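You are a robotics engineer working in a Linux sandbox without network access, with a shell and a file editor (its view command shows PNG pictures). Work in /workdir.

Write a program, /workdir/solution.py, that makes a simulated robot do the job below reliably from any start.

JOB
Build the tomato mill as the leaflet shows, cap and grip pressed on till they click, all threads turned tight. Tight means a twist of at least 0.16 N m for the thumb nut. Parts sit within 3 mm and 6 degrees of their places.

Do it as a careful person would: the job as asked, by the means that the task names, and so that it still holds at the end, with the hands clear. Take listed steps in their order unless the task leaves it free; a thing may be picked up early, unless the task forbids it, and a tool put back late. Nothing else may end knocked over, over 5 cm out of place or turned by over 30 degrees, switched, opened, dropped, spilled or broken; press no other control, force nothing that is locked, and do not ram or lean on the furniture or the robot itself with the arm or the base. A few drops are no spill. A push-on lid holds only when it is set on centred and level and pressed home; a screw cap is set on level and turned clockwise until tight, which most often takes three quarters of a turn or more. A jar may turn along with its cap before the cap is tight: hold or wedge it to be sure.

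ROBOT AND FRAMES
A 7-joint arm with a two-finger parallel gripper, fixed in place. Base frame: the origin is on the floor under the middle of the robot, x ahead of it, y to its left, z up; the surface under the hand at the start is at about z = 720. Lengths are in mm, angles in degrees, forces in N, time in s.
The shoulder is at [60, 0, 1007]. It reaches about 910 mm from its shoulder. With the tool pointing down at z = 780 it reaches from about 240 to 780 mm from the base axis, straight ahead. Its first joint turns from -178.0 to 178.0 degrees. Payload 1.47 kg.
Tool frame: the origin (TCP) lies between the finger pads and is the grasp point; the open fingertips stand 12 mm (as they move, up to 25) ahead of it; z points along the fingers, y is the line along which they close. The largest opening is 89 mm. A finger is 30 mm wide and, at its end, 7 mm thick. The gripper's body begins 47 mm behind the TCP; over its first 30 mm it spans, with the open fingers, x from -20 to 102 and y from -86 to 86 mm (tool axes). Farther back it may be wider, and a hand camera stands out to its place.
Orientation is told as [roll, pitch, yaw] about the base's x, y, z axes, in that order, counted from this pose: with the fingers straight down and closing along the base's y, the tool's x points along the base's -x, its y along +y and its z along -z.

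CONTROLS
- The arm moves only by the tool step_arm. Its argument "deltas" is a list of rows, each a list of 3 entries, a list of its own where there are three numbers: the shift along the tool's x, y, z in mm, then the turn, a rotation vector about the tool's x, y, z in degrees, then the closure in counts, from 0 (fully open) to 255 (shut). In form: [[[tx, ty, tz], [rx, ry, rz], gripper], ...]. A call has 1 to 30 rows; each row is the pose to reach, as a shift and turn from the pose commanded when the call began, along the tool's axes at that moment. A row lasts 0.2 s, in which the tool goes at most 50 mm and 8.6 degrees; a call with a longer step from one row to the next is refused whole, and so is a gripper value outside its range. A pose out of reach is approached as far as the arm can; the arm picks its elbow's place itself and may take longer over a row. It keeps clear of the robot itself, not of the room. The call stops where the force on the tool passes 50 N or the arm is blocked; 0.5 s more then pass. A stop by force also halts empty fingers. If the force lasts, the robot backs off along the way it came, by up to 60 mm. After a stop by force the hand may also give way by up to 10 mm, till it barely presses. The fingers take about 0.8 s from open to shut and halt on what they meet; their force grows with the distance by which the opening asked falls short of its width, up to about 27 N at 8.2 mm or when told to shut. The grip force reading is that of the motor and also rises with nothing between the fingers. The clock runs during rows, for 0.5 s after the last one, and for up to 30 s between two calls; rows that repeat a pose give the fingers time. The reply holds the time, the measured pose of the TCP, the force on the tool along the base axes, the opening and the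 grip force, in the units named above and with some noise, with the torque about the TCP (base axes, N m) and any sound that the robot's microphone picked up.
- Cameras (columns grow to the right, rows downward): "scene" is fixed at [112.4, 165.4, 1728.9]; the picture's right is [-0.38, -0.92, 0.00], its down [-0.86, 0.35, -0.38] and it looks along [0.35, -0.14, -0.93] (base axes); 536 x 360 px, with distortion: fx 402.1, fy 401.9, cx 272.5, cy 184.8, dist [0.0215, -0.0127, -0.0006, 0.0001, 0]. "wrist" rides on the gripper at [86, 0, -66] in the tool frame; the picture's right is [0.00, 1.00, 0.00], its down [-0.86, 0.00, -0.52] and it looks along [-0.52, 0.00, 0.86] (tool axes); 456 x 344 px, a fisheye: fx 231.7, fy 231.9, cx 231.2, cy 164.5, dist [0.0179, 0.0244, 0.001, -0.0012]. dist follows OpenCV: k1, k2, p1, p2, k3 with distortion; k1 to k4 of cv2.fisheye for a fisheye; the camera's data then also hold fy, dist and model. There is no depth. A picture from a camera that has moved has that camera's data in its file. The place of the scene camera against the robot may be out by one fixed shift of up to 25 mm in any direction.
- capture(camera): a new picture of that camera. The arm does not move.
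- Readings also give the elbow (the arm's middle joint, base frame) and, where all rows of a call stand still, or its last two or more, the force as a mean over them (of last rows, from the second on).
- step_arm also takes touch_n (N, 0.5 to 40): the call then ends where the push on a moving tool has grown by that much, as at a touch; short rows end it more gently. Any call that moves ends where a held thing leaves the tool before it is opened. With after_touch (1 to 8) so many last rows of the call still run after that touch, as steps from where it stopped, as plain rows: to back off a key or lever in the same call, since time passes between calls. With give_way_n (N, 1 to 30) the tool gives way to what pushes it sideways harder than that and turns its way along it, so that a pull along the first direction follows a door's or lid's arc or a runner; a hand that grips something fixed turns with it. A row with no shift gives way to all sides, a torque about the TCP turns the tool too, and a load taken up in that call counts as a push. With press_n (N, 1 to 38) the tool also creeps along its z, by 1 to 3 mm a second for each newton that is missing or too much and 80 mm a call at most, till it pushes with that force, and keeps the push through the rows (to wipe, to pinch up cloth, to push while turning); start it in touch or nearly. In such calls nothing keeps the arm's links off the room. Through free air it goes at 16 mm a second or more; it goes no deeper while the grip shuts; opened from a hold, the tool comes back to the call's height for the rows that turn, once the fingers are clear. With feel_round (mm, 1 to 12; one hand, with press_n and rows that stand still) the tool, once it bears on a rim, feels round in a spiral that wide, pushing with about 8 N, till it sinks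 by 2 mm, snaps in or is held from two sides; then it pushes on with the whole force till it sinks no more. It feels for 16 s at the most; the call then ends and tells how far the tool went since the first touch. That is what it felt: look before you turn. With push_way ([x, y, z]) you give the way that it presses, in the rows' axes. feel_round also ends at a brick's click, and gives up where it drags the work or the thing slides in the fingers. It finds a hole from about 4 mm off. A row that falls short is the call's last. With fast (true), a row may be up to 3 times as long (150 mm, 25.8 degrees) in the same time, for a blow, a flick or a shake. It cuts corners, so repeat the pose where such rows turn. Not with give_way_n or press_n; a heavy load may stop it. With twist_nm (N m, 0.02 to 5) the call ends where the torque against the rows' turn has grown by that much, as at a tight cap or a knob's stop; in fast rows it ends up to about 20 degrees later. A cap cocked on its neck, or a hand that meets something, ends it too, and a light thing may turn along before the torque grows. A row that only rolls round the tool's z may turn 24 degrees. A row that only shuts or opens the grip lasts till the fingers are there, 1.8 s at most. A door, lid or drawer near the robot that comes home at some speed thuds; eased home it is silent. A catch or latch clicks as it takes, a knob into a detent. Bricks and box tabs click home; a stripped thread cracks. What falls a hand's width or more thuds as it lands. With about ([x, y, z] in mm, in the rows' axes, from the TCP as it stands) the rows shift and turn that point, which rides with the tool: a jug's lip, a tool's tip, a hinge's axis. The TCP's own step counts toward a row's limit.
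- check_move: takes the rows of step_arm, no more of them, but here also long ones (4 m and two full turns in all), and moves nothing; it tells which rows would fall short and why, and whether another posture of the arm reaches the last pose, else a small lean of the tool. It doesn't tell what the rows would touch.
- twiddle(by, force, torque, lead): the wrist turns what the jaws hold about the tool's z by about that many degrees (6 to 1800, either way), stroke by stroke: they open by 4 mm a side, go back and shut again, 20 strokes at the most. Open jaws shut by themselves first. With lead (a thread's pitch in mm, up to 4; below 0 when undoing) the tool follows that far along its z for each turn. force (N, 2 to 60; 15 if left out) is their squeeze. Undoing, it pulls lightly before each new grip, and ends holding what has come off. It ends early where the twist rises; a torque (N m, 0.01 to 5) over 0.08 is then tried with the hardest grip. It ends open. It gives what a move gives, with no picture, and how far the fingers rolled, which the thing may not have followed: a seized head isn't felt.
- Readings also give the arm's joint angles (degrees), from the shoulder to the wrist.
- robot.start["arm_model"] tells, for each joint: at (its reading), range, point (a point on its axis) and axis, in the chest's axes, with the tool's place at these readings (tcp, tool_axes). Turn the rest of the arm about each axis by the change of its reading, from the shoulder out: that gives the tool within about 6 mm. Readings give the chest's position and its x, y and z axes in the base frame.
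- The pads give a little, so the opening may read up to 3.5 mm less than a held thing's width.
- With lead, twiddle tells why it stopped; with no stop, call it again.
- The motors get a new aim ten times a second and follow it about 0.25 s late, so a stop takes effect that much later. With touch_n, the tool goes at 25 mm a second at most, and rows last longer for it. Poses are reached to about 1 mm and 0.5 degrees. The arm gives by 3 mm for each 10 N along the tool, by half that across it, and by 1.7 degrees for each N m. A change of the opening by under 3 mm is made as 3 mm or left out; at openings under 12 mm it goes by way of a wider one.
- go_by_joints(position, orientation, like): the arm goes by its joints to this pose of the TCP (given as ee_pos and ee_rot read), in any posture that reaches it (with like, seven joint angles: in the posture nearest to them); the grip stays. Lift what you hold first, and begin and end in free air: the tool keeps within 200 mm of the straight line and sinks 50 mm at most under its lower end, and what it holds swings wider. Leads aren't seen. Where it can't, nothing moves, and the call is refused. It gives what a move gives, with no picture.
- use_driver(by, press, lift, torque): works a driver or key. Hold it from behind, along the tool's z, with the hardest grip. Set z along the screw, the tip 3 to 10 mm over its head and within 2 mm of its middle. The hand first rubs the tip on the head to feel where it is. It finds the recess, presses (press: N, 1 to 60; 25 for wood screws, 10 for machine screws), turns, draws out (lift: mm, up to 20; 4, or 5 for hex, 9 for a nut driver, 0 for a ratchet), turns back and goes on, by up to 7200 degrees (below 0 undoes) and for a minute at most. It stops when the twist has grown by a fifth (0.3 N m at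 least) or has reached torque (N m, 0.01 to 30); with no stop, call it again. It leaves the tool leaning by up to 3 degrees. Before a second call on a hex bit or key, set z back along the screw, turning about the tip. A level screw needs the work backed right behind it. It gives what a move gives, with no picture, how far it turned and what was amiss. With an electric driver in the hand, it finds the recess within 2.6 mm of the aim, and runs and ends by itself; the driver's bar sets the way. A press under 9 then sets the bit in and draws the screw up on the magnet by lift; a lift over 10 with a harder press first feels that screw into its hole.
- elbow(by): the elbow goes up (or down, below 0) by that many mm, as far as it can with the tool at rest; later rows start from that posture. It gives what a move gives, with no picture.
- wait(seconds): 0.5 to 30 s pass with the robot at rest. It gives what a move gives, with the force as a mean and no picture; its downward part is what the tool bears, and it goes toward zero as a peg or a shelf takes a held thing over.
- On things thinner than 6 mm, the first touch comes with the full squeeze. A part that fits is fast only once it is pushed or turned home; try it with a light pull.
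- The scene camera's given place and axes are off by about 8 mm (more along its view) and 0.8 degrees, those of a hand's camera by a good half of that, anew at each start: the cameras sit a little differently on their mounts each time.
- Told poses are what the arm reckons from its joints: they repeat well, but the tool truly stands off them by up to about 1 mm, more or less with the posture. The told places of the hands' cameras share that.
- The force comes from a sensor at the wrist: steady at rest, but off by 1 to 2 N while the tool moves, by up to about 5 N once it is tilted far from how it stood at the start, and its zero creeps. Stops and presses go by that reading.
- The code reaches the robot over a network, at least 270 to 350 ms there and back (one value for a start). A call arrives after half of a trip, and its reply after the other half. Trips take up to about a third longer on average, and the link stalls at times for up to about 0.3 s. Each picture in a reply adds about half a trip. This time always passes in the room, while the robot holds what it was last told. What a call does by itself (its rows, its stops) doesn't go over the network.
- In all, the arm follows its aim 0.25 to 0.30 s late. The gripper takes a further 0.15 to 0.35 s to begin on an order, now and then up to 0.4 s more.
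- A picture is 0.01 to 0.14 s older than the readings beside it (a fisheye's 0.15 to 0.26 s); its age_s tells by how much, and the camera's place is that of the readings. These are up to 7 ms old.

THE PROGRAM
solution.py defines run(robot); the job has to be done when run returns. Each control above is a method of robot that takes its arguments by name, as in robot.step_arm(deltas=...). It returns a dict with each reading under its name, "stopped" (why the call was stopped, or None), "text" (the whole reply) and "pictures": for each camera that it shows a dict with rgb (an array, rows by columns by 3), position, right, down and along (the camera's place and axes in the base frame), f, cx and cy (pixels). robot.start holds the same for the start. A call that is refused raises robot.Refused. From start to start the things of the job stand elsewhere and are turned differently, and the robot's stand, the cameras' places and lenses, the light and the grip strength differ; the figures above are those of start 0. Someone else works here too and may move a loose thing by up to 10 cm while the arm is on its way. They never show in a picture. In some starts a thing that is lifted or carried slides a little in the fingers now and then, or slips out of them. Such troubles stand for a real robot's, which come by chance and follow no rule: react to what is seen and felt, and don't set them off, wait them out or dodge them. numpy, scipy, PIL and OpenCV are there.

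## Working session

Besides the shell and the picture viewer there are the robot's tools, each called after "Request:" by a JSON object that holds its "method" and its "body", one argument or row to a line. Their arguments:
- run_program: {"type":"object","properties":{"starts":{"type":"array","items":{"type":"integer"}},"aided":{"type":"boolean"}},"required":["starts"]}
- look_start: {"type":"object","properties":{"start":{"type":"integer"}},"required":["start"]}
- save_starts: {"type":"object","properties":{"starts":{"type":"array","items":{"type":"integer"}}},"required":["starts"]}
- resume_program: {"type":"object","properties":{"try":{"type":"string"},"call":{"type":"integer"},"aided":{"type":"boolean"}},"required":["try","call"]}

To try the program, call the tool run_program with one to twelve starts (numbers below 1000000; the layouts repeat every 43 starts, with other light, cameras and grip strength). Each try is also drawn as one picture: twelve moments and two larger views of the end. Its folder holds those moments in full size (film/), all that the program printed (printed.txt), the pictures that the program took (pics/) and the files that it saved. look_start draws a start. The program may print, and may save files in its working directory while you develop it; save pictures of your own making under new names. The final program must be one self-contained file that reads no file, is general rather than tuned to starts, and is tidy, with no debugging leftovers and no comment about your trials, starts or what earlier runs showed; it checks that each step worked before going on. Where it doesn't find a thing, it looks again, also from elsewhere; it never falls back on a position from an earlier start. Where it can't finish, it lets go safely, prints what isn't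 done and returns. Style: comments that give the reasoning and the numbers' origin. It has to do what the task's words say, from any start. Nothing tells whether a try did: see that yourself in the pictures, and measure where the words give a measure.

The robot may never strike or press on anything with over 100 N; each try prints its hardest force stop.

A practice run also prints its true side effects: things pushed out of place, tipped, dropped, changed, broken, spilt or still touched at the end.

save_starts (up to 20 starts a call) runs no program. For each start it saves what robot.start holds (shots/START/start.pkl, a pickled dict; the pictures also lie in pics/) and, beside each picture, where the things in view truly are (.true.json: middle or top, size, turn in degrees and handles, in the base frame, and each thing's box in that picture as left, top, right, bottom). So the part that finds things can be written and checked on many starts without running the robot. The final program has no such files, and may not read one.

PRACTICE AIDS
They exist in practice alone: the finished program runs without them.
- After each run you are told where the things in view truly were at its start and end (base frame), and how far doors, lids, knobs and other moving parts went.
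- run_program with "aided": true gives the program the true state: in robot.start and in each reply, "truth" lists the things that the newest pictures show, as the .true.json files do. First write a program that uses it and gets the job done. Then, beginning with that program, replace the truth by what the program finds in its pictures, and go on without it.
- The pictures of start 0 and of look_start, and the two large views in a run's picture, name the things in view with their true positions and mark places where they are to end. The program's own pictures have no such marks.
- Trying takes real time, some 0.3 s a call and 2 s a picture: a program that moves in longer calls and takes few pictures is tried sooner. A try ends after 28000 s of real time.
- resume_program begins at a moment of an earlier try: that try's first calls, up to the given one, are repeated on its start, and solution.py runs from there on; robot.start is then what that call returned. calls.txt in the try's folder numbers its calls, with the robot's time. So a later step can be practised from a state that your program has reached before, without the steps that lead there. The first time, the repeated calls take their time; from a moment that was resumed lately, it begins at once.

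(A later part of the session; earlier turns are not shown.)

```bash
cd /workdir/dev/src; cat 60_grasp.py 70_work.py; 
```

```text
# ---------------------------------------------------------------- grasps

class Hold(NamedTuple):
    tool: Pose      # the TCP in the part's frame
    width: float    # of the part between the pads
    lean: float     # of the fingers against the part's axis
    cost: float
    makeshift: bool     # good enough to move the part, but not to fit it


def across(width, bottom, top, x=0.0, spin=0):
    """A site where the pads meet a part: (frame, width, half height of the contact).

    The frame's y is the line of closing and its z runs down the contact.
    """
    return Pose((x, 0, (bottom + top) / 2), turn(Z * spin) @ DOWN), width, (top - bottom) / 2


def wall(radius, z, slope, spins, width=5, half=10, flip=0):
    """Sites on a sloping wall, with the camera to either side; flipped, they are taken from below."""
    frames = [Pose((0, radius, z), turn(-X * slope) @ turn(Y * flip) @ DOWN @ turn(Z * roll)) for roll in (0, 180)]
    return [(upright((0, 0, 0), spin) @ frame, width, half) for spin in spins for frame in frames]


SITES = {'bowl': wall(53.8, 41, 11, [0]), 'hopper': wall(64.6, 46, 17.3, [0, -20, 20, -40, 40]),
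         'sieve': [across(12, 5, 22.5)], 'paddle': [across(10, 72, 101, 0, a) for a in range(0, 360, 15)],
         'weight': [across(40, 0, 16)], 'sleeve': [across(20, 0, 20)], 'bush': [across(26, 10, 20)],
         'bar': [across(30, 0, 10, x) for x in (0, -30, 30)], 'nut': [across(28, 4, 15)],
         'crank': [across(20, 0, 12.4, 0, a) for a in (0, 180)] + [across(78, 0, 8.2, 29, a) for a in (90, 270)],
         'cap': [across(19, 0, 12.8)], 'grip': [across(22, 10, 35)]}
# For parts that lie badly: the hopper's narrow end and its rim by the ears, the bar's faces, the crank's pin.
MAKESHIFT = {'hopper': wall(50, 7, 17.3, [90], 10, 7, 180) + wall(64.6, 46, 17.3, [-60, 60]),
             'bar': [(Pose((x, 0, 5), turn(X * a) @ DOWN), 10, 15) for x in (-40, 40) for a in (-90, 90)],
             'crank': [across(8, 12, 33, 60, a) for a in range(0, 360, 45)]}


@functools.cache
def holds(kind):
    """Ways to hold a part, the best first: fingers along its axis, much of it between the pads, and centred."""
    found = []
    leans = range(-180, 180, 15) if kind in SMALL + ('crank',) else range(-60, 61, 15)
    for (k, (frame, width, half)), lean, side, depth in itertools.product(
            enumerate(SITES[kind] + MAKESHIFT.get(kind, [])), leans, (0, -6, 6, -11, 11), (-2, 0.5, 3, 5.5, 8, 11, 15)):
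        R = turn(Y * lean)      # the contact's middle lies `depth` behind the fingertips and `side` off their middle
        contact = np.outer(np.linspace(-half, half, 21), Z) @ R + (side, 0, -depth)
        covered = 2 * half * np.mean((np.abs(contact[:, 0]) <= 14) & (contact[:, 2] <= -0.5))
        if covered >= 4.5:
            tool = frame @ Pose(R @ (-side, 0, depth - tip_reach(width)), R)
            cost = abs(lean) / 15 + 12 / covered + abs(side) / 15 + abs(frame.p[0]) / 20 + abs(depth - half) / 20
            found.append(Hold(tool, width, lean, cost + (kind == 'hopper') * abs(frame.p[0]) / 40, k >= len(SITES[kind])))
    return sorted(found, key=lambda hold: hold.cost)


def alike(kind, pose):
    """All the poses in which the part looks and fits the same."""
    spins = np.arange(0, 360, PERIOD.get(kind, 15))
    if kind in SMALL:       # one of these keeps the line of closing level, however the part leans
        spins = np.arange(0, 360, 15) + heading(pose.R[2])
    poses = [pose @ upright((0, 0, 0), a) for a in spins]
    return poses + [p @ Pose().turned(turn(X * 180), SHAPES[kind].middle) for p in poses if kind in REVERSIBLE]


def roughly(thing):
    """Poses up to 16 degrees nearer upright than the part's own: closing pads pull it straight by that much."""
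    tips = [turn(unit(np.cross(thing.pose.axis, Z)) * a) for a in (8, 16) if a < thing.pose.tilt + 3]
    return [pose for R in tips for pose in alike(thing.kind, thing.pose.turned(R, thing.middle))]


TOUCHING = -1.5     # with this much to spare the fingertips just touch


def room(tool, width, things, tips_only=False):
    """The hand's spare distance from the table and from these things, up to 10 mm; below 0 is too close.

    It needs 1.5 mm at the fingertips and more farther back, where errors of angle count too.
    """
    local = hand_points(round(width))
    if tips_only:
        local = local[local[:, 2] > tip_reach(width) - 1]
    points, needed = tool(local), 1.5 + 0.04 * np.maximum(norm(local[:, ::2]) - 30, 0)
    spare = min((points[:, 2] - TABLE - needed).min(), 10.0)
    for thing in things:
        if spare >= TOUCHING and norm(thing.middle - tool.p) < thing.shape.radius + (70 if tips_only else 310):
            inner = thing.pose.local(points)
            near = (np.abs(inner - thing.shape.middle) < thing.shape.box.half + 22).all(1)
            spare = (thing.shape.distance(inner[near]) - needed[near]).min(initial=spare)
    return spare


def backed(tool, distance):
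    return tool.shifted(-tool.axis * distance)


class Plan(NamedTuple):
    hold: Hold
    pick: Pose      # the tool as it takes the part
    opening: float
    goal: Pose      # the part where it is set down


STAND_OFF = 50.0    # from this far back the hand has its last look before it takes a part
LIFT = 45.0         # a part goes straight up this far, past its neighbours


class Planner:
    """Finds poses of the hand that the arm can reach and in which it touches nothing it should not."""

    def __init__(self, kinematics):
        self.kinematics = kinematics
        self.failed = []    # poses of the tool that were of no use

    @contextlib.contextmanager
    def trying(self, tool):
        """If trouble comes of this pose, it is not chosen again."""
        self.failed.append(tool)
        yield
        self.failed.pop()

    def ease(self, tools, things):
        """How comfortably the arm reaches all these poses, from 0 down; None if it does not."""
        q, ease = None, 0.0
        for tool in tools:
            q = self.kinematics.inverse(tool, q)
            if q is None or abs(q[6]) > 160 or not self.kinematics.clear(q, things, 78):
                return None
            # Least comfortable: the elbow nearly straight, the wrist straight or much twisted, the hand rolled far.
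            ease = min(ease, -max(50 - q[3], 0) / 10 - max(25 - abs(q[5]), 0) / 8 - abs(q[4]) / 60 - abs(q[6]) / 120)
        return ease

    def promising(self, tool, width, things, least):
        """A quick test: the fingers point within 65 degrees of down, their tips are free, and it has not failed before."""
        return (tool.axis[2] < -0.42 and not any(norm(tool.p - f.p) < 12 and twist(tool, f) < 25 for f in self.failed)
                and room(tool, width, things, True) >= least)

    def rate(self, tool, width, opening, rise, things, least):
        """How good a place this is to take or leave a part that goes `rise` mm straight up.

        None if it is out of reach, or if the hand has less than `least` to spare there.
        """
        if not self.promising(tool, width, things, least) or (spare := room(tool, opening, things)) < least:
            return None
        ease = self.ease([tool, tool.shifted(Z * rise), backed(tool, STAND_OFF)], things)
        if ease is None:
            return None
        way = [(backed(tool, d), opening) for d in (10, 22, 35, STAND_OFF)]
        way += [(tool.shifted(Z * h), width) for h in np.linspace(0, rise, 4)]
        for pose, gap in way:
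            if (spare := min(spare, room(pose, gap, things))) < least:
                return None
        return ease + min(spare, 6) / 3

    def best(self, tool, width, opening, poses, rise, things, least):
        """The best of these poses for a part that is held by `tool`, or None."""
        rated = [(self.rate(pose @ tool, width, opening, rise, things, least), pose) for pose in poses]
        return max((pair for pair in rated if pair[0] is not None), key=lambda pair: pair[0], default=(0, None))[1]

    def plan(self, choice, kind, starts, goals, rise, others):
        """The best of these holds with which the part can be taken at a start and set down at a goal; or None."""
        alone, hopeless = Thing(kind, Pose(Z * 2 * TABLE)), set()
        ranked = sorted((hold.cost + extra, k, least) for k, hold in enumerate(choice) for least, extra in ((1.2, 0), (0, 0.6)))
        for _, k, least in ranked:      # a hold that leaves next to no room counts as a worse one
            hold = choice[k]
            if k in hopeless or not (any(self.promising(start @ hold.tool, hold.width, others, 0) for start in starts) and any(
                    room(goal @ hold.tool, hold.width, others) >= 0 for goal in goals[::len(goals) // 9 + 1])):
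                hopeless.add(k)
                continue
            for opening in np.minimum(max(hold.width, 10) + np.array([15, 8]), WIDEST):
                if all(room(backed(alone.pose @ hold.tool, d), opening, [alone]) > -0.5 for d in (0, 15, 30)):
                    start = self.best(hold.tool, hold.width, opening, starts, LIFT, others, least)
                    if start:
                        goal = self.best(hold.tool, hold.width, hold.width + 8, goals, rise, others, least)
                        if goal:
                            return Plan(hold, start @ hold.tool, opening, goal)
                        break
        return None

    def viewpoints(self, camera, thing, distance, others, count):
        """Poses from which the camera sees the thing from close by, from sides well apart."""
        outward, options = turn(Z * heading(thing.middle - self.kinematics.shoulder)), []
        screens = [t for t in others if t.kind != 'board']
        for farther, lean in itertools.product((0, 40, 80, 130), (0, 15, 30, -15, 42)):
            found = []
            for roll in range(30, 331, 30):
                tool = backed(Pose(thing.middle, outward @ turn(-Y * lean) @ turn(Z * roll) @ DOWN), distance + farther)
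                if room(tool, WIDEST, others + [thing]) >= 10 and self.ease([tool], others) is not None:
                    eye, points = (tool @ camera.mount).p, thing.pose(thing.shape.coat)
                    hidden = [t.shape.blocks(t.pose.local(points), t.pose.local(eye), -0.5) for t in screens]
                    found.append((roll, tool, np.any(hidden, axis=0).mean()))
            for chosen in itertools.combinations(found, count):
                rolls, tools, hidden = zip(*chosen)
                if (np.diff(rolls) >= 60).all():    # best: little hidden, close, upright and 120 degrees apart
                    spread = norm(180 + 60 * np.arange(1 - count, count, 2) - rolls)
                    options.append((max(hidden) + farther / 400 + abs(lean) / 300 + spread / 600, tools))
            if options and min(cost for cost, _ in options) < 0.3 + farther / 150:
                break
        if not options:
            raise Trouble(f'no place from which to see the {thing.kind}')
        return list(min(options, key=lambda option: option[0])[1])


# ---------------------------------------------------------------- moving and looking

class Worker:
    """The arm and its camera, with what they know of the table."""

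    def __init__(self, robot):
        self.robot, self.arm = robot, Arm(robot)
        self.camera = Camera(robot.start['pictures']['wrist'], self.arm.pose)
        self.kinematics = self.arm.kinematics
        self.planner = Planner(self.kinematics)
        self.things, self.mill = [], []     # all that is known to stand on the table; those of it that are built in
        self.held = self.in_hand = None     # the part between the fingers; its pose in the tool frame
        self.mirages = []                   # what was taken for a part, but could not be seen or taken as one
        self.span = 0.0                     # the opening read when the fingers closed on it
        self.area = self.kinematics.shoulder + turn(Z * 30) @ (400 * X), 800    # all that the arm can reach

    def but(self, *things):
        return [t for t in self.things if t not in things]

    def loose(self, *kinds):
        return [t for t in self.but(*self.mill) if t.kind in (kinds or COUNT)]

    def check(self, went):
        if not went:
            raise Trouble(f'a move was stopped ({self.arm.stopped})')

    def clear(self, tool, q, margin):
        """Are the hand, what it holds and the forearm clear of everything?"""
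        if self.held:
            points, gap = (tool @ self.in_hand)(self.held.shape.skin(5)), margin + 2
            if points[:, 2].min() - TABLE < gap or any(t.distance(points, gap) < gap for t in self.things):
                return False
        return room(tool, self.arm.width, self.things) >= margin and self.kinematics.clear(q, self.things)

    def straight(self, a, b, q):
        """Is the straight way from a to b within reach and clear? q are the joints at a."""
        for share in np.linspace(0, 1, int(max(norm(b.p - a.p) / 12, twist(a, b) / 6)) + 2)[1:]:
            tool = between(a, b, share)
            if (joints := self.kinematics.follow(tool, q)) is None or not self.clear(tool, joints, -1.0):
                return False
        return True

    def raised(self, tool, height, posture=None):
        """The pose lifted to this height, and drawn in or out as far as reach demands.

        With it come its joints, in the usual posture unless another is given.
        """
        tool = tool.shifted(Z * max(height - tool.p[2], 0))
        for _ in range(25):
            q = self.kinematics.inverse(tool) if posture is None else self.kinematics.follow(tool, posture)
            if q is not None:
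                break
            out = tool(-WRIST * Z) - self.kinematics.shoulder
            tool = tool.shifted(unit(out * [1, 1, 0]) * (-15 if norm(out) > 450 else 15))
        return tool, q

    def rise(self, height, **options):
        self.check(self.arm.line(self.raised(self.arm.aim, height, self.arm.q)[0], **options))

    def cross(self, goal):
        """Up as far as needed, over by the joints, and down to the goal; False if there is no such way.

        Rows let the elbow wander off to the side; this brings the arm back to the usual posture.
        """
        arm, kinematics, posture = self.arm, self.kinematics, self.kinematics.inverse(goal)
        floor = min(arm.aim.p[2], goal.p[2]) - 50       # lower down there may be things that are not known yet
        for height in (0, 800, 840, 880, 920, 960, 1000, 1040, 1080, 1120, 1200):
            (a, first), (b, last) = self.raised(arm.aim, height, arm.q), self.raised(goal, height, posture)
            if first is None or last is None:
                continue
            way = ((kinematics.forward(q)[0], q) for q in kinematics.way(first, last))
            if (all(tool.p[2] > floor and self.clear(tool, q, 7.0) for tool, q in way)
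                    and self.straight(arm.aim, a, arm.q) and self.straight(b, goal, last)):
                break
        else:
            return False
        if norm(a.p - arm.aim.p) > 1:
            self.check(arm.line(a))
        # Pieces of up to 60 degrees keep the joints' own way close to the one that was checked.
        pieces = int(np.abs((last - arm.q) * [1, 1, 1, 1, 1, 1, 0.4]).max() / 60) + 1
        for q in np.linspace(arm.q, last, pieces + 1)[1:-1]:
            self.check(arm.by_joints(kinematics.forward(q)[0], q))
        self.check(arm.by_joints(b, last))
        if norm(goal.p - b.p) > 1:
            self.check(arm.line(goal))
        if norm(goal.p - arm.pose.p) > 4:
            raise Trouble('the arm fell short')
        return True

    def go(self, goal):
        """Through free air to the goal; if need be by way of poses high over both ends."""
        if not self.cross(goal):
            for end in (self.arm.aim, goal):
                self.cross(self.raised(end, 1060)[0])
            if not self.cross(goal):
                raise Trouble('no clear way')

    def withdraw(self):
        """After trouble: back out of whatever the hand is in. A part that has slipped out is lost for now."""
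        arm = self.arm
        arm.wait(0.5)
        if self.held and arm.width < max(self.span - 4.5, 1):
            self.held = None
        for _ in range(8):
            if self.clear(arm.aim, arm.q, 7):
                break
            arm.line(arm.aim.shifted(Z * 20) if self.held else backed(arm.aim, 20), 2.5, touch_n=12)

    def look(self):
        view = View(self.camera, self.robot.capture(camera='wrist')['pictures']['wrist']['rgb'], self.arm.pose, self.arm.width)
        if self.held:
            view.load = [Thing(self.held.kind, view.tool @ self.in_hand)]
        return view

    def look_from(self, tools):
        """A picture from each of these poses, beginning at the nearer end."""
        turns = [np.abs(self.kinematics.inverse(tool) - self.arm.q).max() for tool in (tools[0], tools[-1])]
        views = []
        for tool in tools[::-1] if turns[1] < turns[0] else tools:
            self.go(tool)
            views.append(self.look())
        return views

    def look_at(self, thing, count=2):
        distance = 55 + 0.7 * thing.shape.radius
        return self.look_from(self.planner.viewpoints(self.camera, thing, distance, self.but(thing), count))

    def sweep(self, radius, height):
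        """Five looks down on the table from an arc round the shoulder; the hand leans out of the picture."""
        tools = []
        for azimuth in np.linspace(-40, 100, 5):
            outward = turn(Z * azimuth)
            tool = Pose(R=outward @ turn(-Y * 33) @ turn(Z * 180) @ DOWN)
            eye = self.kinematics.shoulder * [1, 1, 0] + outward[:, 0] * radius + Z * height
            tool, q = self.raised(tool.shifted(eye - tool(self.camera.mount.p)), 0)
            if q is not None and self.clear(tool, q, 10):
                tools.append(tool)
        return self.look_from(tools) if tools else []

    def survey(self):
        """Find the stand, calibrate the camera on it, and find everything else."""
        self.rise(1060)
        mount = self.camera.mount
        for arc in ARCS[:1] * 2 + ARCS[2:]:
            views = self.sweep(*arc)
            self.camera.balance(views)
            for stand, _ in identify('stand', views, [], *self.area)[:1]:
                self.things = [stand]
                close = self.look_at(stand, 3)
                stand.pose = upright([*stand.pose.p[:2], TABLE], stand.pose.yaw)
                fit([[stand]], close + nearest(views, stand, 2), [], LEVEL, (20, 14, 10, 7, 5, 3, 2, 1.5, 1.5), calibrate=True)
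                if min(agreement(stand, [view], []) for view in close) > SURE:
                    self.stand, self.mill = stand, [stand]
                    self.see_furniture(views + close)
                    return self.take_stock(views + close)
                self.camera.mount = mount
        raise Trouble('the stand is not to be found')

    def see_furniture(self, views):
        """The two boards, and the leaflet, which stands behind the work and faces the one who does it."""
        for _ in range(2):
            self.things += [board for board, _ in identify('board', views, self.things, *self.area)[:1]]
        board = self.things[-1].pose
        ahead = board.R[:, 1] * np.sign(board.R[:, 1] @ self.stand.middle)
        middle, facing = np.mean([t.middle for t in self.things], axis=0), round(heading(ahead)) - 90
        for leaflet, _ in identify('leaflet', views, self.things, middle + 400 * ahead, 350, range(facing - 12, facing + 13, 4))[:1]:
            leaflet.pose = leaflet.pose.shifted(-12 * ahead)     # to spare, as it is seen only from afar
            self.things.append(leaflet)

    def take_stock(self, views):
        """Forget loose parts that these pictures do not bear out, and add those that are missing."""
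        for thing in self.loose():
            if agreement(thing, nearest(views, thing, 2), self.things) < 0.1:
                self.things.remove(thing)
        for kind, count in COUNT.items():
            for _ in range(count - sum(t.kind == kind for t in self.things + [self.held] if t)):
                found = [thing for thing, score in identify(kind, views, self.things, *self.area) if score > 0.15 and not any(
                    m.kind == kind and norm(m.middle - thing.middle) < 10 + m.shape.radius / 2 for m in self.mirages)]
                self.things += found[:1]

    def disown(self, thing):
        self.things.remove(thing)
        self.mirages.append(thing)

    def find(self, kind):
        """A loose part of this kind, seen from close by just now, with those pictures."""
        for arc in [None] + ARCS + ARCS[:1]:
            if arc:
                self.take_stock(self.sweep(*arc))
            for thing in sorted(self.loose(kind), key=lambda t: t.pose.tilt):
                try:
                    if thing.misses < 3 and (views := self.locate(thing)):
                        return thing, views
                except Trouble:
                    self.withdraw()
                self.disown(thing)
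        self.mirages.clear()    # as nothing else is there, they are worth another look
        raise Impasse(f'the {kind} is not to be found')

    def make_out(self, thing, views, rounds=8):
        """Fit a loose part to close pictures, if they bear it out. A few edges fit anything: what is hidden counts against it."""
        others = self.but(thing)
        best, score = settle(thing, views, others, rounds)
        shown, whole = (sum(len(view.outline(best, screens)[0]) for view in views) for screens in (others, []))
        if sure := score * min(1.2 * shown / (whole + 1), 1) > SURE:
            thing.pose = best.pose
            self.rest(thing, views)
        return sure

    def locate(self, thing):
        """Two close looks tell how a loose part lies; None if it is not there, nor moved to a place nearby."""
        for _ in range(3):
            views, others = self.look_at(thing), self.but(thing)
            if self.make_out(thing, views) and min(agreement(thing, [view], others) for view in views) > SURE / 2:
                for other in self.loose():      # the fingers have to get in between the part and those next to it
                    if other is not thing and other.distance(thing.pose(thing.shape.skin(8))) < 45:
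                        self.make_out(other, views, 3)
                return views
            found = identify(thing.kind, views[-1:], others, thing.middle, 130)
            if not found or found[0][1] < SURE:
                return None
            thing.pose = found[0][0].pose
        return None

    def rest(self, thing, views):
        """Put right what edges tell badly: which end is which, and whether the part stands or lies quite level."""
        others = self.but(thing)
        if thing.pose.axis[2] < 0 if thing.kind in REVERSIBLE else thing.kind in ('cap', 'grip') and wrong_end(thing, views):
            thing.turn_over()
            fit([[thing]], views, others, FREE, (3, 2, 1.5))
        before, score, flat = thing.pose, agreement(thing, views, others), thing.kind in ('crank', 'bar')
        up = max([before.axis] + [before.R[:, 1], -before.R[:, 1]] * flat, key=lambda axis: axis[2])
        if flat or before.tilt < 6:     # from above, a roll of crank or bar about their length hardly shows
            thing.pose = before.turned(swing(up, Z), thing.middle)
            thing.pose = self.resting(thing)
            fit([[thing]], views, others, (5, 5, 5, 0.01, 0.01, 5), (5, 3, 2, 1.5))
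            if agreement(thing, views, others) < score - 0.08:
                thing.pose = before

    def resting(self, thing):
        """The thing's pose with its height taken from what it lies on, which is surer than pictures."""
        afloat = float_height(thing, self.things)
        return thing.pose.shifted(-Z * afloat * (abs(afloat) < 5))


# Radius and height of the camera's arcs: over the work, over the far side, and over the near side.
ARCS = [(470, 1150), (640, 1100), (300, 1100)]
```

```bash
cd /workdir/dev/src; cat 75_hands.py; 
```

```text
# ---------------------------------------------------------------- taking and setting down

class Handler(Worker):
    """Takes parts up, keeps an eye on them in the hand, and sets them down."""

    def take(self, thing, views, plan):
        arm, planned = self.arm, self.resting(thing)
        arm.jaws(plan.opening)
        with self.planner.trying(plan.pick):
            self.go(backed(plan.pick, STAND_OFF))
        view = self.look()
        fit([[thing]], views + [view], self.things, (3, 3, 3, 0.01, 0.01, 0.01 if thing.kind in SMALL else 3), (4, 2, 1.5))
        if agreement(thing, [view], self.things) < SURE / 2:
            thing.misses += 1
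            raise Trouble(f'the {thing.kind} has been moved')
        with self.planner.trying(plan.pick):
            self.grasp(thing, self.resting(thing) @ planned.inverse() @ plan.pick, plan)
        if thing.kind == 'paddle' and planned.tilt < 3:     # it stood on a peg, which is as grey as the board
            self.things.append(Thing('peg', planned))
        self.check(arm.line(arm.aim.shifted(Z * LIFT), 10))

    def grasp(self, thing, pick, plan):
        arm = self.arm
        if norm(backed(pick, STAND_OFF).p - arm.aim.p) > 10 or twist(pick, arm.aim) > 10:
            arm.jaws(plan.opening)
            self.go(backed(pick, STAND_OFF))
        self.check(arm.line(backed(pick, 30)))
        if not arm.line(pick, 2.5, touch_n=5) and norm(arm.pose.p - pick.p) > 2.5:
            raise Trouble(f'the fingers met something on their way to the {thing.kind}')
        arm.jaws(0)
        if not max(plan.hold.width - 4.5, 1) < arm.width < plan.hold.width + 3:
            arm.jaws(plan.opening)
            thing.misses += 1
            raise Trouble(f'the fingers did not close on the {thing.kind}')
        # The pads centre the part between them; a round wall they centre along their width too.
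        missed = arm.pose.local(pick.p) * [thing.kind not in ('bowl', 'hopper'), 0, 1]
        self.held, self.in_hand, self.span = thing, plan.hold.tool.inverse().shifted(missed), arm.width
        self.things.remove(thing)

    def check_grip(self):
        if self.held and self.arm.width < max(self.span - 4.5, 1):
            kind, self.held = self.held.kind, None
            raise Trouble(f'the {kind} has slipped out')

    def see_in_hand(self):
        """A picture, which also tells how the part sits between the fingers now.

        One picture cannot tell nearer from higher. Unless the part has clearly slid, its place
        across the pads is known better from how it was taken, and only its height is put right.
        """
        self.check_grip()
        view = self.look()
        (seen,), view.load = view.load, []
        closing, pinch = view.tool.R[:, 1], view.tool(Z * 15)
        axes = np.array([unit(np.cross(closing, Z)), unit(closing * [1, 1, 0]), Z]).T

        def tried(spread, drop=0, pitch=0):
            one = Thing(seen.kind, seen.pose.turned(turn(closing * pitch), pinch).shifted(-Z * drop))
            fit([[one]], [view], self.things, spread, (8, 6, 4, 3, 2, 1.5), axes, pinch)
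            return edge_agreement(one, [view], self.things), one

        sag = 0.02 if seen.kind in SMALL + ('sieve',) else 1.5    # only a large part shows a small lean
        firm = tried((0.05, 2, 3, sag, sag, 0.02))
        slid = max((tried((4, 2, 6, sag, 15, 0.02), drop, pitch) for drop in (0, 7) for pitch in (0, -12, 12, -30, 30)),
                   key=lambda pair: pair[0])
        score, seen = slid if slid[0] > firm[0] + 0.12 else firm
        if score < SURE / 2:
            raise Trouble(f'the {seen.kind} is not to be made out in the hand')
        self.in_hand, view.load = view.tool.inverse() @ seen.pose, [seen]
        return view

    def let_go(self):
        """Open the fingers and draw them back; the part is then one of the things on the table."""
        arm, thing = self.arm, self.held
        thing.pose, self.held = arm.pose @ self.in_hand, None
        self.things.append(thing)
        arm.jaws(max(self.span + 9, 14))
        self.check(arm.line(backed(arm.aim, 20), 5))
        self.check(arm.line(backed(arm.aim, STAND_OFF - 20)))

    def free_place(self, thing):
        """The best free place on a board for a part: near it, in easy reach and away from the edges."""
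        def cost(place):
            free = min(t.distance(place[None] + 15 * Z, 200) for t in self.but(thing, *boards)) - thing.shape.radius
            far = abs(norm((place - self.kinematics.shoulder)[:2]) - 480)
            return 8 * max(45 - free, 0) + max(110 - free, 0) + max(far - 90, 0) + norm(place - thing.middle) / 8

        boards = [t for t in self.things if t.kind == 'board']
        if not boards:
            raise Trouble('no board to put things on')
        return min((board.pose((x, y, 10)) for board in boards for x in range(-75, 76, 25) for y in range(-100, 101, 25)), key=cost)

    def ways_to_put(self, thing, place):
        """Sets of poses for a part at this place, each with the tilt at which it comes to rest; the most useful first.

        Where the fingers are in the way, it may drop a little or be left to tip.
        """
        kind, axis = thing.kind, X if thing.kind in ('crank', 'hopper', 'bar') else Y
        rests = [0, 90, 180] if kind in SMALL else {'crank': [0, 90], 'hopper': [0, 72], 'paddle': [0, 35]}.get(kind, [0])
        for rest, tip, gap in itertools.product(rests, (0, 1), (0, 4)):
            tilt = rest + tip * (15 if rest else TIPS.get(kind, 25))
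            yield rest, [rested(kind, turn(Z * yaw) @ turn(axis * lean), place, BOARD + gap).pose
                         for lean in {tilt, -tilt % 360} for yaw in range(0, 360, 20)]

    def set_down(self, goal):
        """Set the part in the hand on a board; by touch alone if it is not to be made out."""
        tool = goal @ self.in_hand.inverse()
        with self.planner.trying(tool):
            self.go(tool.shifted(Z * HOVER))
        self.check_grip()
        with contextlib.suppress(Trouble):
            self.see_in_hand()
        if twist(goal @ self.in_hand.inverse(), tool) > 3:
            raise Trouble(f'the {self.held.kind} has turned in the hand')
        self.arm.line((goal @ self.in_hand.inverse()).shifted(-Z * 1.5), 1.2, touch_n=3)
        self.let_go()

    def put_aside(self):
        """Get rid of the part in the hand, however it sits there: upright if that can be done, at worst as it hangs."""
        place = self.free_place(self.held)
        hanging = [[rested(self.held.kind, turn(Z * yaw) @ DOWN @ self.in_hand.R, place, BOARD + gap).pose
                    for yaw in range(0, 360, 30)] for gap in (0, 5, 12)]
        for goals in [goals for _, goals in self.ways_to_put(self.held, place)] + hanging:
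            if goal := self.planner.best(self.in_hand.inverse(), self.span, self.span + 8, goals, HOVER, self.things, 0):
                return self.set_down(goal)
        raise Trouble(f'no place for the {self.held.kind}')

    def rearrange(self, thing, views):
        """Move a part that cannot be taken as needed to a free place, as near upright as can be. Could it be moved?"""
        placed, place = Thing(thing.kind, self.resting(thing)), self.free_place(thing)
        for tilt, goals in self.ways_to_put(thing, place):
            gain = placed.pose.tilt - tilt
            if gain > 10 or gain > -12 and norm(place - thing.middle) > 40:
                for starts in (alike(thing.kind, placed.pose), roughly(placed)):
                    if plan := self.planner.plan(holds(thing.kind), thing.kind, starts, goals, HOVER, self.but(thing)):
                        self.take(thing, views, plan)
                        self.set_down(plan.goal)
                        return True
        return False


# From these tilts a part falls upright; from 25 degrees if it is not listed.
TIPS = {'grip': 15, 'bush': 15, 'paddle': 10, 'hopper': 40, 'sieve': 40, 'bowl': 40, 'bar': 55}
HOVER = 28.0    # a part waits this far above where it first touches, so that the camera sees both
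```

```bash
cd /workdir/dev/src; cat 80_build.py; 
```

```text
# ---------------------------------------------------------------- the leaflet's steps

class Step(NamedTuple):
    kind: str
    on: str             # the part that guides it
    height: float       # of its origin over the table; the grip's over the crank's
    entry: float        # this far above its place it first meets its guide
    aside: float = 0    # from the guide's axis
    proud: float = 0    # it stays this far above its place till it is turned or pressed home


STEPS = [Step('bowl', 'stand', 12.5, 5), Step('hopper', 'stand', 67.4, 60), Step('sieve', 'hopper', 71, 12),
         Step('paddle', 'sieve', 74.5, 20), Step('weight', 'paddle', 108.3, 91),
         Step('sleeve', 'stand', 133, 44, -POST), Step('sleeve', 'stand', 133, 44, POST),
         Step('bar', 'stand', 153, 45), Step('bush', 'paddle', 154.2, 45),
         Step('nut', 'stand', 163, 14, -POST, 8), Step('nut', 'stand', 163, 14, POST, 8),
         Step('crank', 'paddle', 176.5, 23), Step('cap', 'paddle', 190.3, 10, 0, 2), Step('grip', 'crank', 9.2, 24, 60, 3)]
CRANK, CAP, GRIP = STEPS[-3:]
# The guides hold a part to about 1 mm and the pictures show it to about 2; one that is caught on its guide is 8 mm off or more.
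SEATED = 3.5
CLICKS = 'snap', 'click'


class Builder(Handler):
    """Puts the parts in their places."""

    astray = False      # the mill was not seen where it was thought to be

    def built(self, kind):
        return next(thing for thing in self.mill if thing.kind == kind)

    def goals(self, step):
        """The poses in which the part may end. The leaflet has the paddle's gap, and so the crank, under the bar."""
        guide = self.built(step.on).pose
        period = {'paddle': 180, 'hopper': 180, 'bar': 180, 'crank': 360}.get(step.kind, 15)
        if step.kind == 'grip':     # the crank droops on its square, and its pin with it
            place = guide @ Pose((step.aside, 0, step.height))
        else:
            place = upright([*guide(X * step.aside)[:2], self.stand.pose.p[2] + step.height],
                            (guide if step.kind == 'crank' else self.stand.pose).yaw)
        return [place @ upright((0, 0, 0), a) for a in range(0, 360, period)]

    def goal_near(self, step, pose):
        return min(self.goals(step), key=lambda goal: twist(goal, pose))

    def fit_holds(self, kind):
        """A nut is turned about the tool's axis. Else a leaning hand is less exact: only the weight needs it, to pass the shaft."""
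        lean = {'nut': 0, 'weight': 45}.get(kind, 30)
        return [hold for hold in holds(kind) if not hold.makeshift and abs(hold.lean) <= lean and (lean or norm(hold.tool.p[:2]) < 0.1)]

    def fetch(self, step):
        """Get the part into the hand, held so that it can go on the mill; gives the pose that it is to have there."""
        for _ in range(5):
            thing, views = self.find(step.kind)
            placed = Thing(thing.kind, self.resting(thing))
            for starts in [alike(thing.kind, placed.pose)] + [roughly(placed)] * (thing.kind not in SMALL):
                plan = self.planner.plan(self.fit_holds(step.kind), step.kind, starts, self.goals(step),
                                         step.entry + HOVER, self.but(thing))
                if plan:
                    self.take(thing, views, plan)
                    return plan.goal
            if not self.rearrange(thing, views):
                near = [t for t in self.loose() if t is not thing and t.distance(thing.middle[None]) < 60]
                near.sort(key=lambda t: t.distance(thing.middle[None]))
                if not any((views := self.locate(other)) and self.rearrange(other, views) for other in near):
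                    self.planner.failed.clear()
                    self.disown(thing)
                    break
        raise Trouble(f'no way to take the {step.kind}')

    def see_mill(self, views):
        """Bring the mill as a whole onto the pictures. It is taken to be where it was, unless they clearly say otherwise."""
        before, fits = [thing.pose for thing in self.mill], []
        views = [view for view in views if sum(len(view.outline(t, self.things)[0]) for t in self.mill[:3]) > 60]
        if not views:       # the part in the hand hides it
            return
        for spread, reaches in (((0.15, 0.15, 0.08, 0.001, 0.001, 0.1), (3, 2, 1.5)),
                                ((5, 5, 0.08, 0.001, 0.001, 3), (12, 9, 6, 4, 3, 2, 1.5))):
            fit([self.mill], views, self.things, spread, reaches)
            fits.append((max(agreement(thing, views[-1:], self.things) for thing in self.mill[:3]), [t.pose for t in self.mill]))
            if fits[0][0] > 2 * SURE:
                break
        score, poses = fits[-1] if fits[-1][0] > fits[0][0] + 0.1 else fits[0]
        for thing, pose in zip(self.mill, poses if score > SURE else before):
            thing.pose = pose
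        if score <= SURE:
            self.astray = True
            raise Trouble('the mill is not where it was')

    def find_mill(self):
        """Look for the mill from above, within the 10 cm by which someone may have moved it."""
        for arc in ARCS:
            found = identify('stand', self.sweep(*arc), self.but(*self.mill), self.stand.middle, 130)
            for pose in [stand.pose for stand, _ in found[:1]] + [self.stand.pose]:
                pose = min(alike('stand', pose), key=lambda one: twist(one, self.stand.pose))
                move = pose @ self.stand.pose.inverse()
                for thing in self.mill:
                    thing.pose = move @ thing.pose
                views = self.look_at(self.stand, 3)
                fit([self.mill], views, self.things, LEVEL, (14, 10, 7, 5, 3, 2, 1.5))
                if agreement(self.stand, views, self.things) > SURE:
                    self.astray = False
                    return
        raise Impasse('the mill is not to be found')

    def see_guide(self, step, views):
        """Sieve, paddle and crank have some play in the mill."""
        guide = self.built(step.on)
        if step.on in ('sieve', 'paddle', 'crank'):
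            spread = (0.3, 0.3, 0.05, 0.1, 2 if step.on == 'crank' else 0.1, 4)
            fit([[guide]], views, self.things, spread, (5, 3, 2, 1.5), guide.pose.R, guide.pose.p)

    def aim(self, step, goal):
        """Look at part and mill from two sides and wait over the place; gives the part's goal as seen from there."""
        high, views = max(step.entry + HOVER, TABLE + 200 - goal.p[2]), []     # the posts end 177 mm over the table
        aside = [(goal @ self.in_hand.inverse()).turned(turn(Z * a), goal.p).shifted(Z * high) for a in (70, -70, 45, -45, 0)]
        aside = [(ease - k // 2, tool) for k, tool in enumerate(aside) if (ease := self.planner.ease([tool], self.things)) is not None
                 and self.clear(tool, self.kinematics.inverse(tool), 7)]
        for _, tool in sorted(aside, key=lambda pair: -pair[0])[:1]:
            self.go(tool)
            views.append(self.see_in_hand())
            self.see_mill(views)
        for _ in range(3):
            for goals in ([self.goal_near(step, goal)], self.goals(step)):
                goal = self.planner.best(self.in_hand.inverse(), self.span, self.span + 6, goals, step.entry, self.things, TOUCHING)
                if goal:
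                    break
            if goal is None or step.kind == 'nut' and (self.in_hand.tilt < 177 or norm(self.in_hand.p[:2]) > 2):
                break
            tool = goal @ self.in_hand.inverse()
            self.go(tool.shifted(goal.axis * (step.entry + HOVER)))
            views = views[:1] + [self.see_in_hand()]
            self.see_mill(views)
            self.see_guide(step, views)
            goal = self.goal_near(step, goal)
            seen = goal @ self.in_hand.inverse()
            if norm(seen.p - tool.p) < 3 and twist(seen, tool) < 2.5:
                return goal
        raise Trouble(f'the {step.kind} sits badly in the hand')

    def lower(self, step, goal):
        """Let the part down over its guide; True if it gets as far as it can go without force."""
        arm, seat, up = self.arm, goal @ self.in_hand.inverse(), goal.axis
        self.check(arm.line(seat.shifted(up * (step.entry + 5))))
        heights = [np.inf] * 2
        while True:
            arm.sink(seat, up)
            self.check_grip()
            heights.append((arm.pose.p - seat.p) @ up)
            if heights[-1] < step.proud + np.clip((step.entry - step.proud) / 3, 2.4, 6):   # well past where it can catch
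                return True
            if heights[-1] > heights[-3] - 4:       # two goes at it have brought nothing
                break
            arm.press(8, 2, up, feel_round=3)
        self.check(arm.line(arm.aim.shifted(up * (step.entry + HOVER - heights[-1])), 2.5, touch_n=12))
        return False

    def tap(self, step, goal):
        """Like `lower`, for the grip. A push of 8 N on the crank's pin would lever the cap off, and feeling round would
        drag the crank along. So the grip is tried lightly, at places that spiral out like a sunflower's seeds to 3 mm.
        """
        arm, up = self.arm, goal.axis
        for k in range(15):
            seat = (goal @ self.in_hand.inverse()).shifted(goal.R @ turn(Z * 137.5 * k) @ X * 0.8 * np.sqrt(k))
            self.check(arm.line(seat.shifted(up * (step.entry + 4)), 10))
            if arm.line(seat.shifted(up * (step.entry - 8)), 0.7, touch_n=2.5, give_way_n=1.5):
                arm.line(arm.aim.shifted(-up * (step.entry - 10)), 0.8, touch_n=2.5, give_way_n=1.5)
                return True     # once let go, it slides down the rest of the pin
            self.check_grip()
            self.check(arm.line(arm.aim.shifted(up * (step.entry + 4 - (arm.aim.p - seat.p) @ up))))
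        return False

    def insert(self, step, goal):
        """Put the part in the hand on the mill and let go of it; True if it needs nothing more."""
        for _ in range(3):
            goal = self.aim(step, goal)
            if (self.tap if step is GRIP else self.lower)(step, goal):
                home = self.screw() if step.kind == 'nut' else not step.proud
                self.let_go()
                return home
        raise Trouble(f'the {step.kind} does not go on')

    def screw(self):
        """Some 6.5 turns of the 1.25 mm thread, up to half as much again as the twist that counts as tight."""
        with contextlib.suppress(self.robot.Refused):
            for _ in range(6):
                if not self.arm.read(self.robot.twiddle(by=1440, force=15, torque=0.24, lead=1.25)):
                    return 'torque asked' in self.arm.stopped
        return False

    def tighten(self, nut):
        """Take hold again of a nut that is on its post; True if it gets tight."""
        self.regrip(nut, self.fit_holds('nut'))
        tight = self.screw()
        self.let_go()
        return tight

    def regrip(self, thing, choice, swing=0):
        """Take hold of a part on the mill, so that the hand can go this far round the mill's axis with it."""
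        others, hub = self.but(thing), self.built('paddle').pose.p
        for hold in choice:
            places = [pose for pose in alike(thing.kind, thing.pose) if self.planner.ease(
                [(pose @ hold.tool).turned(turn(Z * a), hub) for a in (0, swing / 2, swing)], others) is not None]
            if place := self.planner.best(hold.tool, hold.width, hold.width + 15, places, 0, others, 0):
                return self.grasp(thing, place @ hold.tool, Plan(hold, place @ hold.tool, hold.width + 15, place))
        raise Trouble(f'no way to take the {thing.kind} again')

    def press(self, thing):
        """Push cap or grip with the shut fingertips, harder and harder; True if it clicks."""
        arm, up, others = self.arm, thing.pose.axis, self.but(thing)
        hold = Pose(Z * (2 * thing.shape.middle[2] + tip_reach(0)), DOWN)
        place = self.planner.best(hold, 0, 0, alike(thing.kind, thing.pose), 0, others, 0)
        if not place:
            raise Trouble(f'no way to press the {thing.kind}')
        top = place @ hold
        arm.jaws(0)
        self.go(top.shifted(up * 15))
        arm.line(top.shifted(-up * 4), 1.2, touch_n=2)
        for force in (10, 14, 18, 24, 30):
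            arm.press(force, 8, up)
            if clicked := arm.hears(*CLICKS):
                break
        arm.press(1.5, 10, up)      # to ease off: the arm has given by a good 10 mm
        self.check(arm.line(top.shifted(up * 30), 5))
        return clicked

    def swing(self, grip, angle):
        """Take the grip and turn the crank by it. Once let go, the crank falls back by its 2.5 degrees of play on the square."""
        arm, hub, play = self.arm, self.built('paddle').pose.p, np.copysign(2.5, angle)
        self.regrip(grip, self.fit_holds('grip'), angle + play)
        start = arm.aim
        arm.step([start.turned(turn(Z * a), hub) for a in np.linspace(0, angle + play, 30)], touch_n=10)
        self.check_grip()
        gone = turn_of(arm.pose.R @ start.R.T)[2] - play
        self.let_go()
        for thing in (self.built('paddle'), self.built('crank')):
            thing.pose = thing.pose.turned(turn(Z * gone), hub)
        grip.pose = self.goal_near(GRIP, grip.pose)

    def pinch(self, grip):
        """Squeeze grip and crank together between the fingers; True if it clicks.

        A push from above would tip the crank, which then levers the cap off. To leave room for
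        a finger under it, the crank is swung off the bar.
        """
        arm, crank, options = self.arm, self.built('crank'), []
        level, others = upright(self.goals(CRANK)[0].p, crank.pose.yaw), self.but(crank, grip)
        for angle, way, side in itertools.product((0, 45, -45, 65, -65, 90, -90), range(75, 286, 15), (90, -90)):
            # Crank and grip are 48 mm high together; the fingertips go 9 mm past their middle.
            tool = level @ backed(Pose((60, 0, 24.5), turn(Z * way) @ turn(Y * 90) @ turn(Z * side)), tip_reach(48) - 9)
            way_in = [backed(tool, d).turned(turn(Z * angle), level.p) for d in (0, 20, STAND_OFF)]
            if min(room(pose, 64, others) for pose in way_in) > 3 and (ease := self.planner.ease(way_in, others)) is not None:
                options.append((ease - abs(angle) / 100, angle, crank.pose.inverse() @ tool))
        if not options:
            return False
        _, angle, hold = max(options, key=lambda option: option[0])
        if angle:
            self.swing(grip, angle)
        tool = crank.pose @ hold
        arm.jaws(64)
        self.go(backed(tool, STAND_OFF))
        self.check(arm.line(tool, 2.5, touch_n=4))
        arm.jaws(0)
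        arm.wait(1)
        arm.jaws(64)
        self.check(arm.line(backed(tool, STAND_OFF), 5))
        self.rise(1020)
        return arm.hears(*CLICKS)

    def mend_cap(self):
        """Press the cap again if it was heard to pop off. It may have snapped back by itself: then it does not click."""
        if 'pop' in self.arm.sounds:
            self.arm.hears(*CLICKS)
            self.press(self.built('cap'))
            self.arm.hears('pop')

    def fasten(self, thing):
        """Turn or press home a part that is on its guide; True if that was felt or heard."""
        if thing.kind == 'nut':
            return self.tighten(thing)
        if thing.kind == 'grip':
            self.mend_cap()
        return thing.kind == 'grip' and self.pinch(thing) or self.press(thing)

    def inspect(self, step, thing):
        """How high over its place is the part? None if it is not on its guide: then it is loose again, or lost."""
        thing.pose = self.goal_near(step, thing.pose)
        self.things = self.but(thing) + [thing]     # even one that slipped out may have dropped onto its guide
        self.arm.jaws(WIDEST)
        views = self.look_at(thing)
        self.see_mill(views)
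        if step.kind == 'grip':
            self.see_guide(step, views)
        goal, fits = self.goal_near(step, thing.pose), []
        spread = (2, 2, 2, 0.02, 3 if step.kind == 'crank' else 0.02, 0.02 if step.kind in SMALL else 4)
        for height in np.arange(0, step.proud + 1, 4):
            thing.pose = goal @ Pose(Z * height)
            fit([[thing]], views, self.things, spread, (6, 4, 3, 2, 1.5), goal.R, goal.p)
            fits.append((agreement(thing, views, self.things), thing.pose))
        score, thing.pose = max(fits, key=lambda pair: pair[0])
        off = goal.local(thing.pose.p)
        if score > SURE and norm(off[:2]) < SEATED and -SEATED < off[2] < step.proud + SEATED:
            return off[2]
        if not self.make_out(thing, views):
            self.things.remove(thing)
        return None

    def do(self, step):
        """One step of the leaflet, tried till the pictures show it done."""
        thing, goes, home, trouble, patience = None, 0, False, None, 16
        self.planner.failed.clear()
        self.mirages.clear()
        self.arm.sounds = ''
        while (patience := patience - 1) > 0:
            try:
                if self.held and (goes != 1 or self.astray):    # a hold is worth a second go, not a third
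                    thing = None
                    self.put_aside()
                if self.astray:
                    self.find_mill()
                if thing is None:
                    goes = 0
                    goal, thing = self.fetch(step), self.held
                if self.held:
                    goes, home = goes + 1, not step.proud
                    home = self.insert(step, self.goal_near(step, goal))
                height = self.inspect(step, thing)
                if height is None:
                    thing, trouble = None, f'the {step.kind} does not stay in its place'
                elif home and height < SEATED:
                    return self.mill.append(thing)
                else:
                    trouble = f'the {step.kind} does not go home'
                    home = self.fasten(thing)
            except (Trouble, self.robot.Refused) as error:
                trouble, patience = str(error), patience - 7 * isinstance(error, Impasse)
                self.withdraw()
                if thing and thing not in self.things + [self.held] and norm((self.arm.pose.p - goal.p)[:2]) > 130:
                    thing = None    # it slipped out, and too far from its guide to have dropped onto it
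        raise Trouble(trouble)

    def finish(self):
        """Leave the crank along the bar, as the leaflet shows it, and the cap fast."""
        crank, grip, trouble = self.built('crank'), self.built('grip'), 'the crank does not stay along the bar'
        for _ in range(6):
            try:
                self.mend_cap()
                if abs(off := wrap(crank.pose.yaw - self.stand.pose.yaw, 180)) < 2.5:
                    return
                self.swing(grip, -off)
                if self.inspect(GRIP, grip) is None:
                    raise Trouble('the grip is not in its place')
            except (Trouble, self.robot.Refused) as error:
                trouble = error
                if self.held:
                    self.let_go()
                self.withdraw()
        raise Trouble(trouble)

    def leave(self):
        """Set down what is still in the hand, if need be right where it is, and take the hand up and away from the mill."""
        with contextlib.suppress(Trouble, self.robot.Refused):
            self.withdraw()
            if self.held:
                self.put_aside()
        with contextlib.suppress(Trouble, self.robot.Refused):
            if self.held:
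                self.arm.line(self.arm.aim.shifted(Z * (TABLE - self.arm.aim.p[2])), 2.5, touch_n=3)
                self.let_go()
            self.rise(1040, touch_n=10)


def run(robot):
    builder = Builder(robot)
    try:
        builder.survey()
        for step in STEPS:
            builder.do(step)
        builder.finish()
        print('The mill is built.')
    except (Trouble, robot.Refused) as trouble:
        left = [step.kind for step in STEPS[max(len(builder.mill) - 1, 0):]]
        print(f'Not finished: {trouble}. Still to be fitted: {", ".join(left) or "nothing"}.')
    builder.leave()
```

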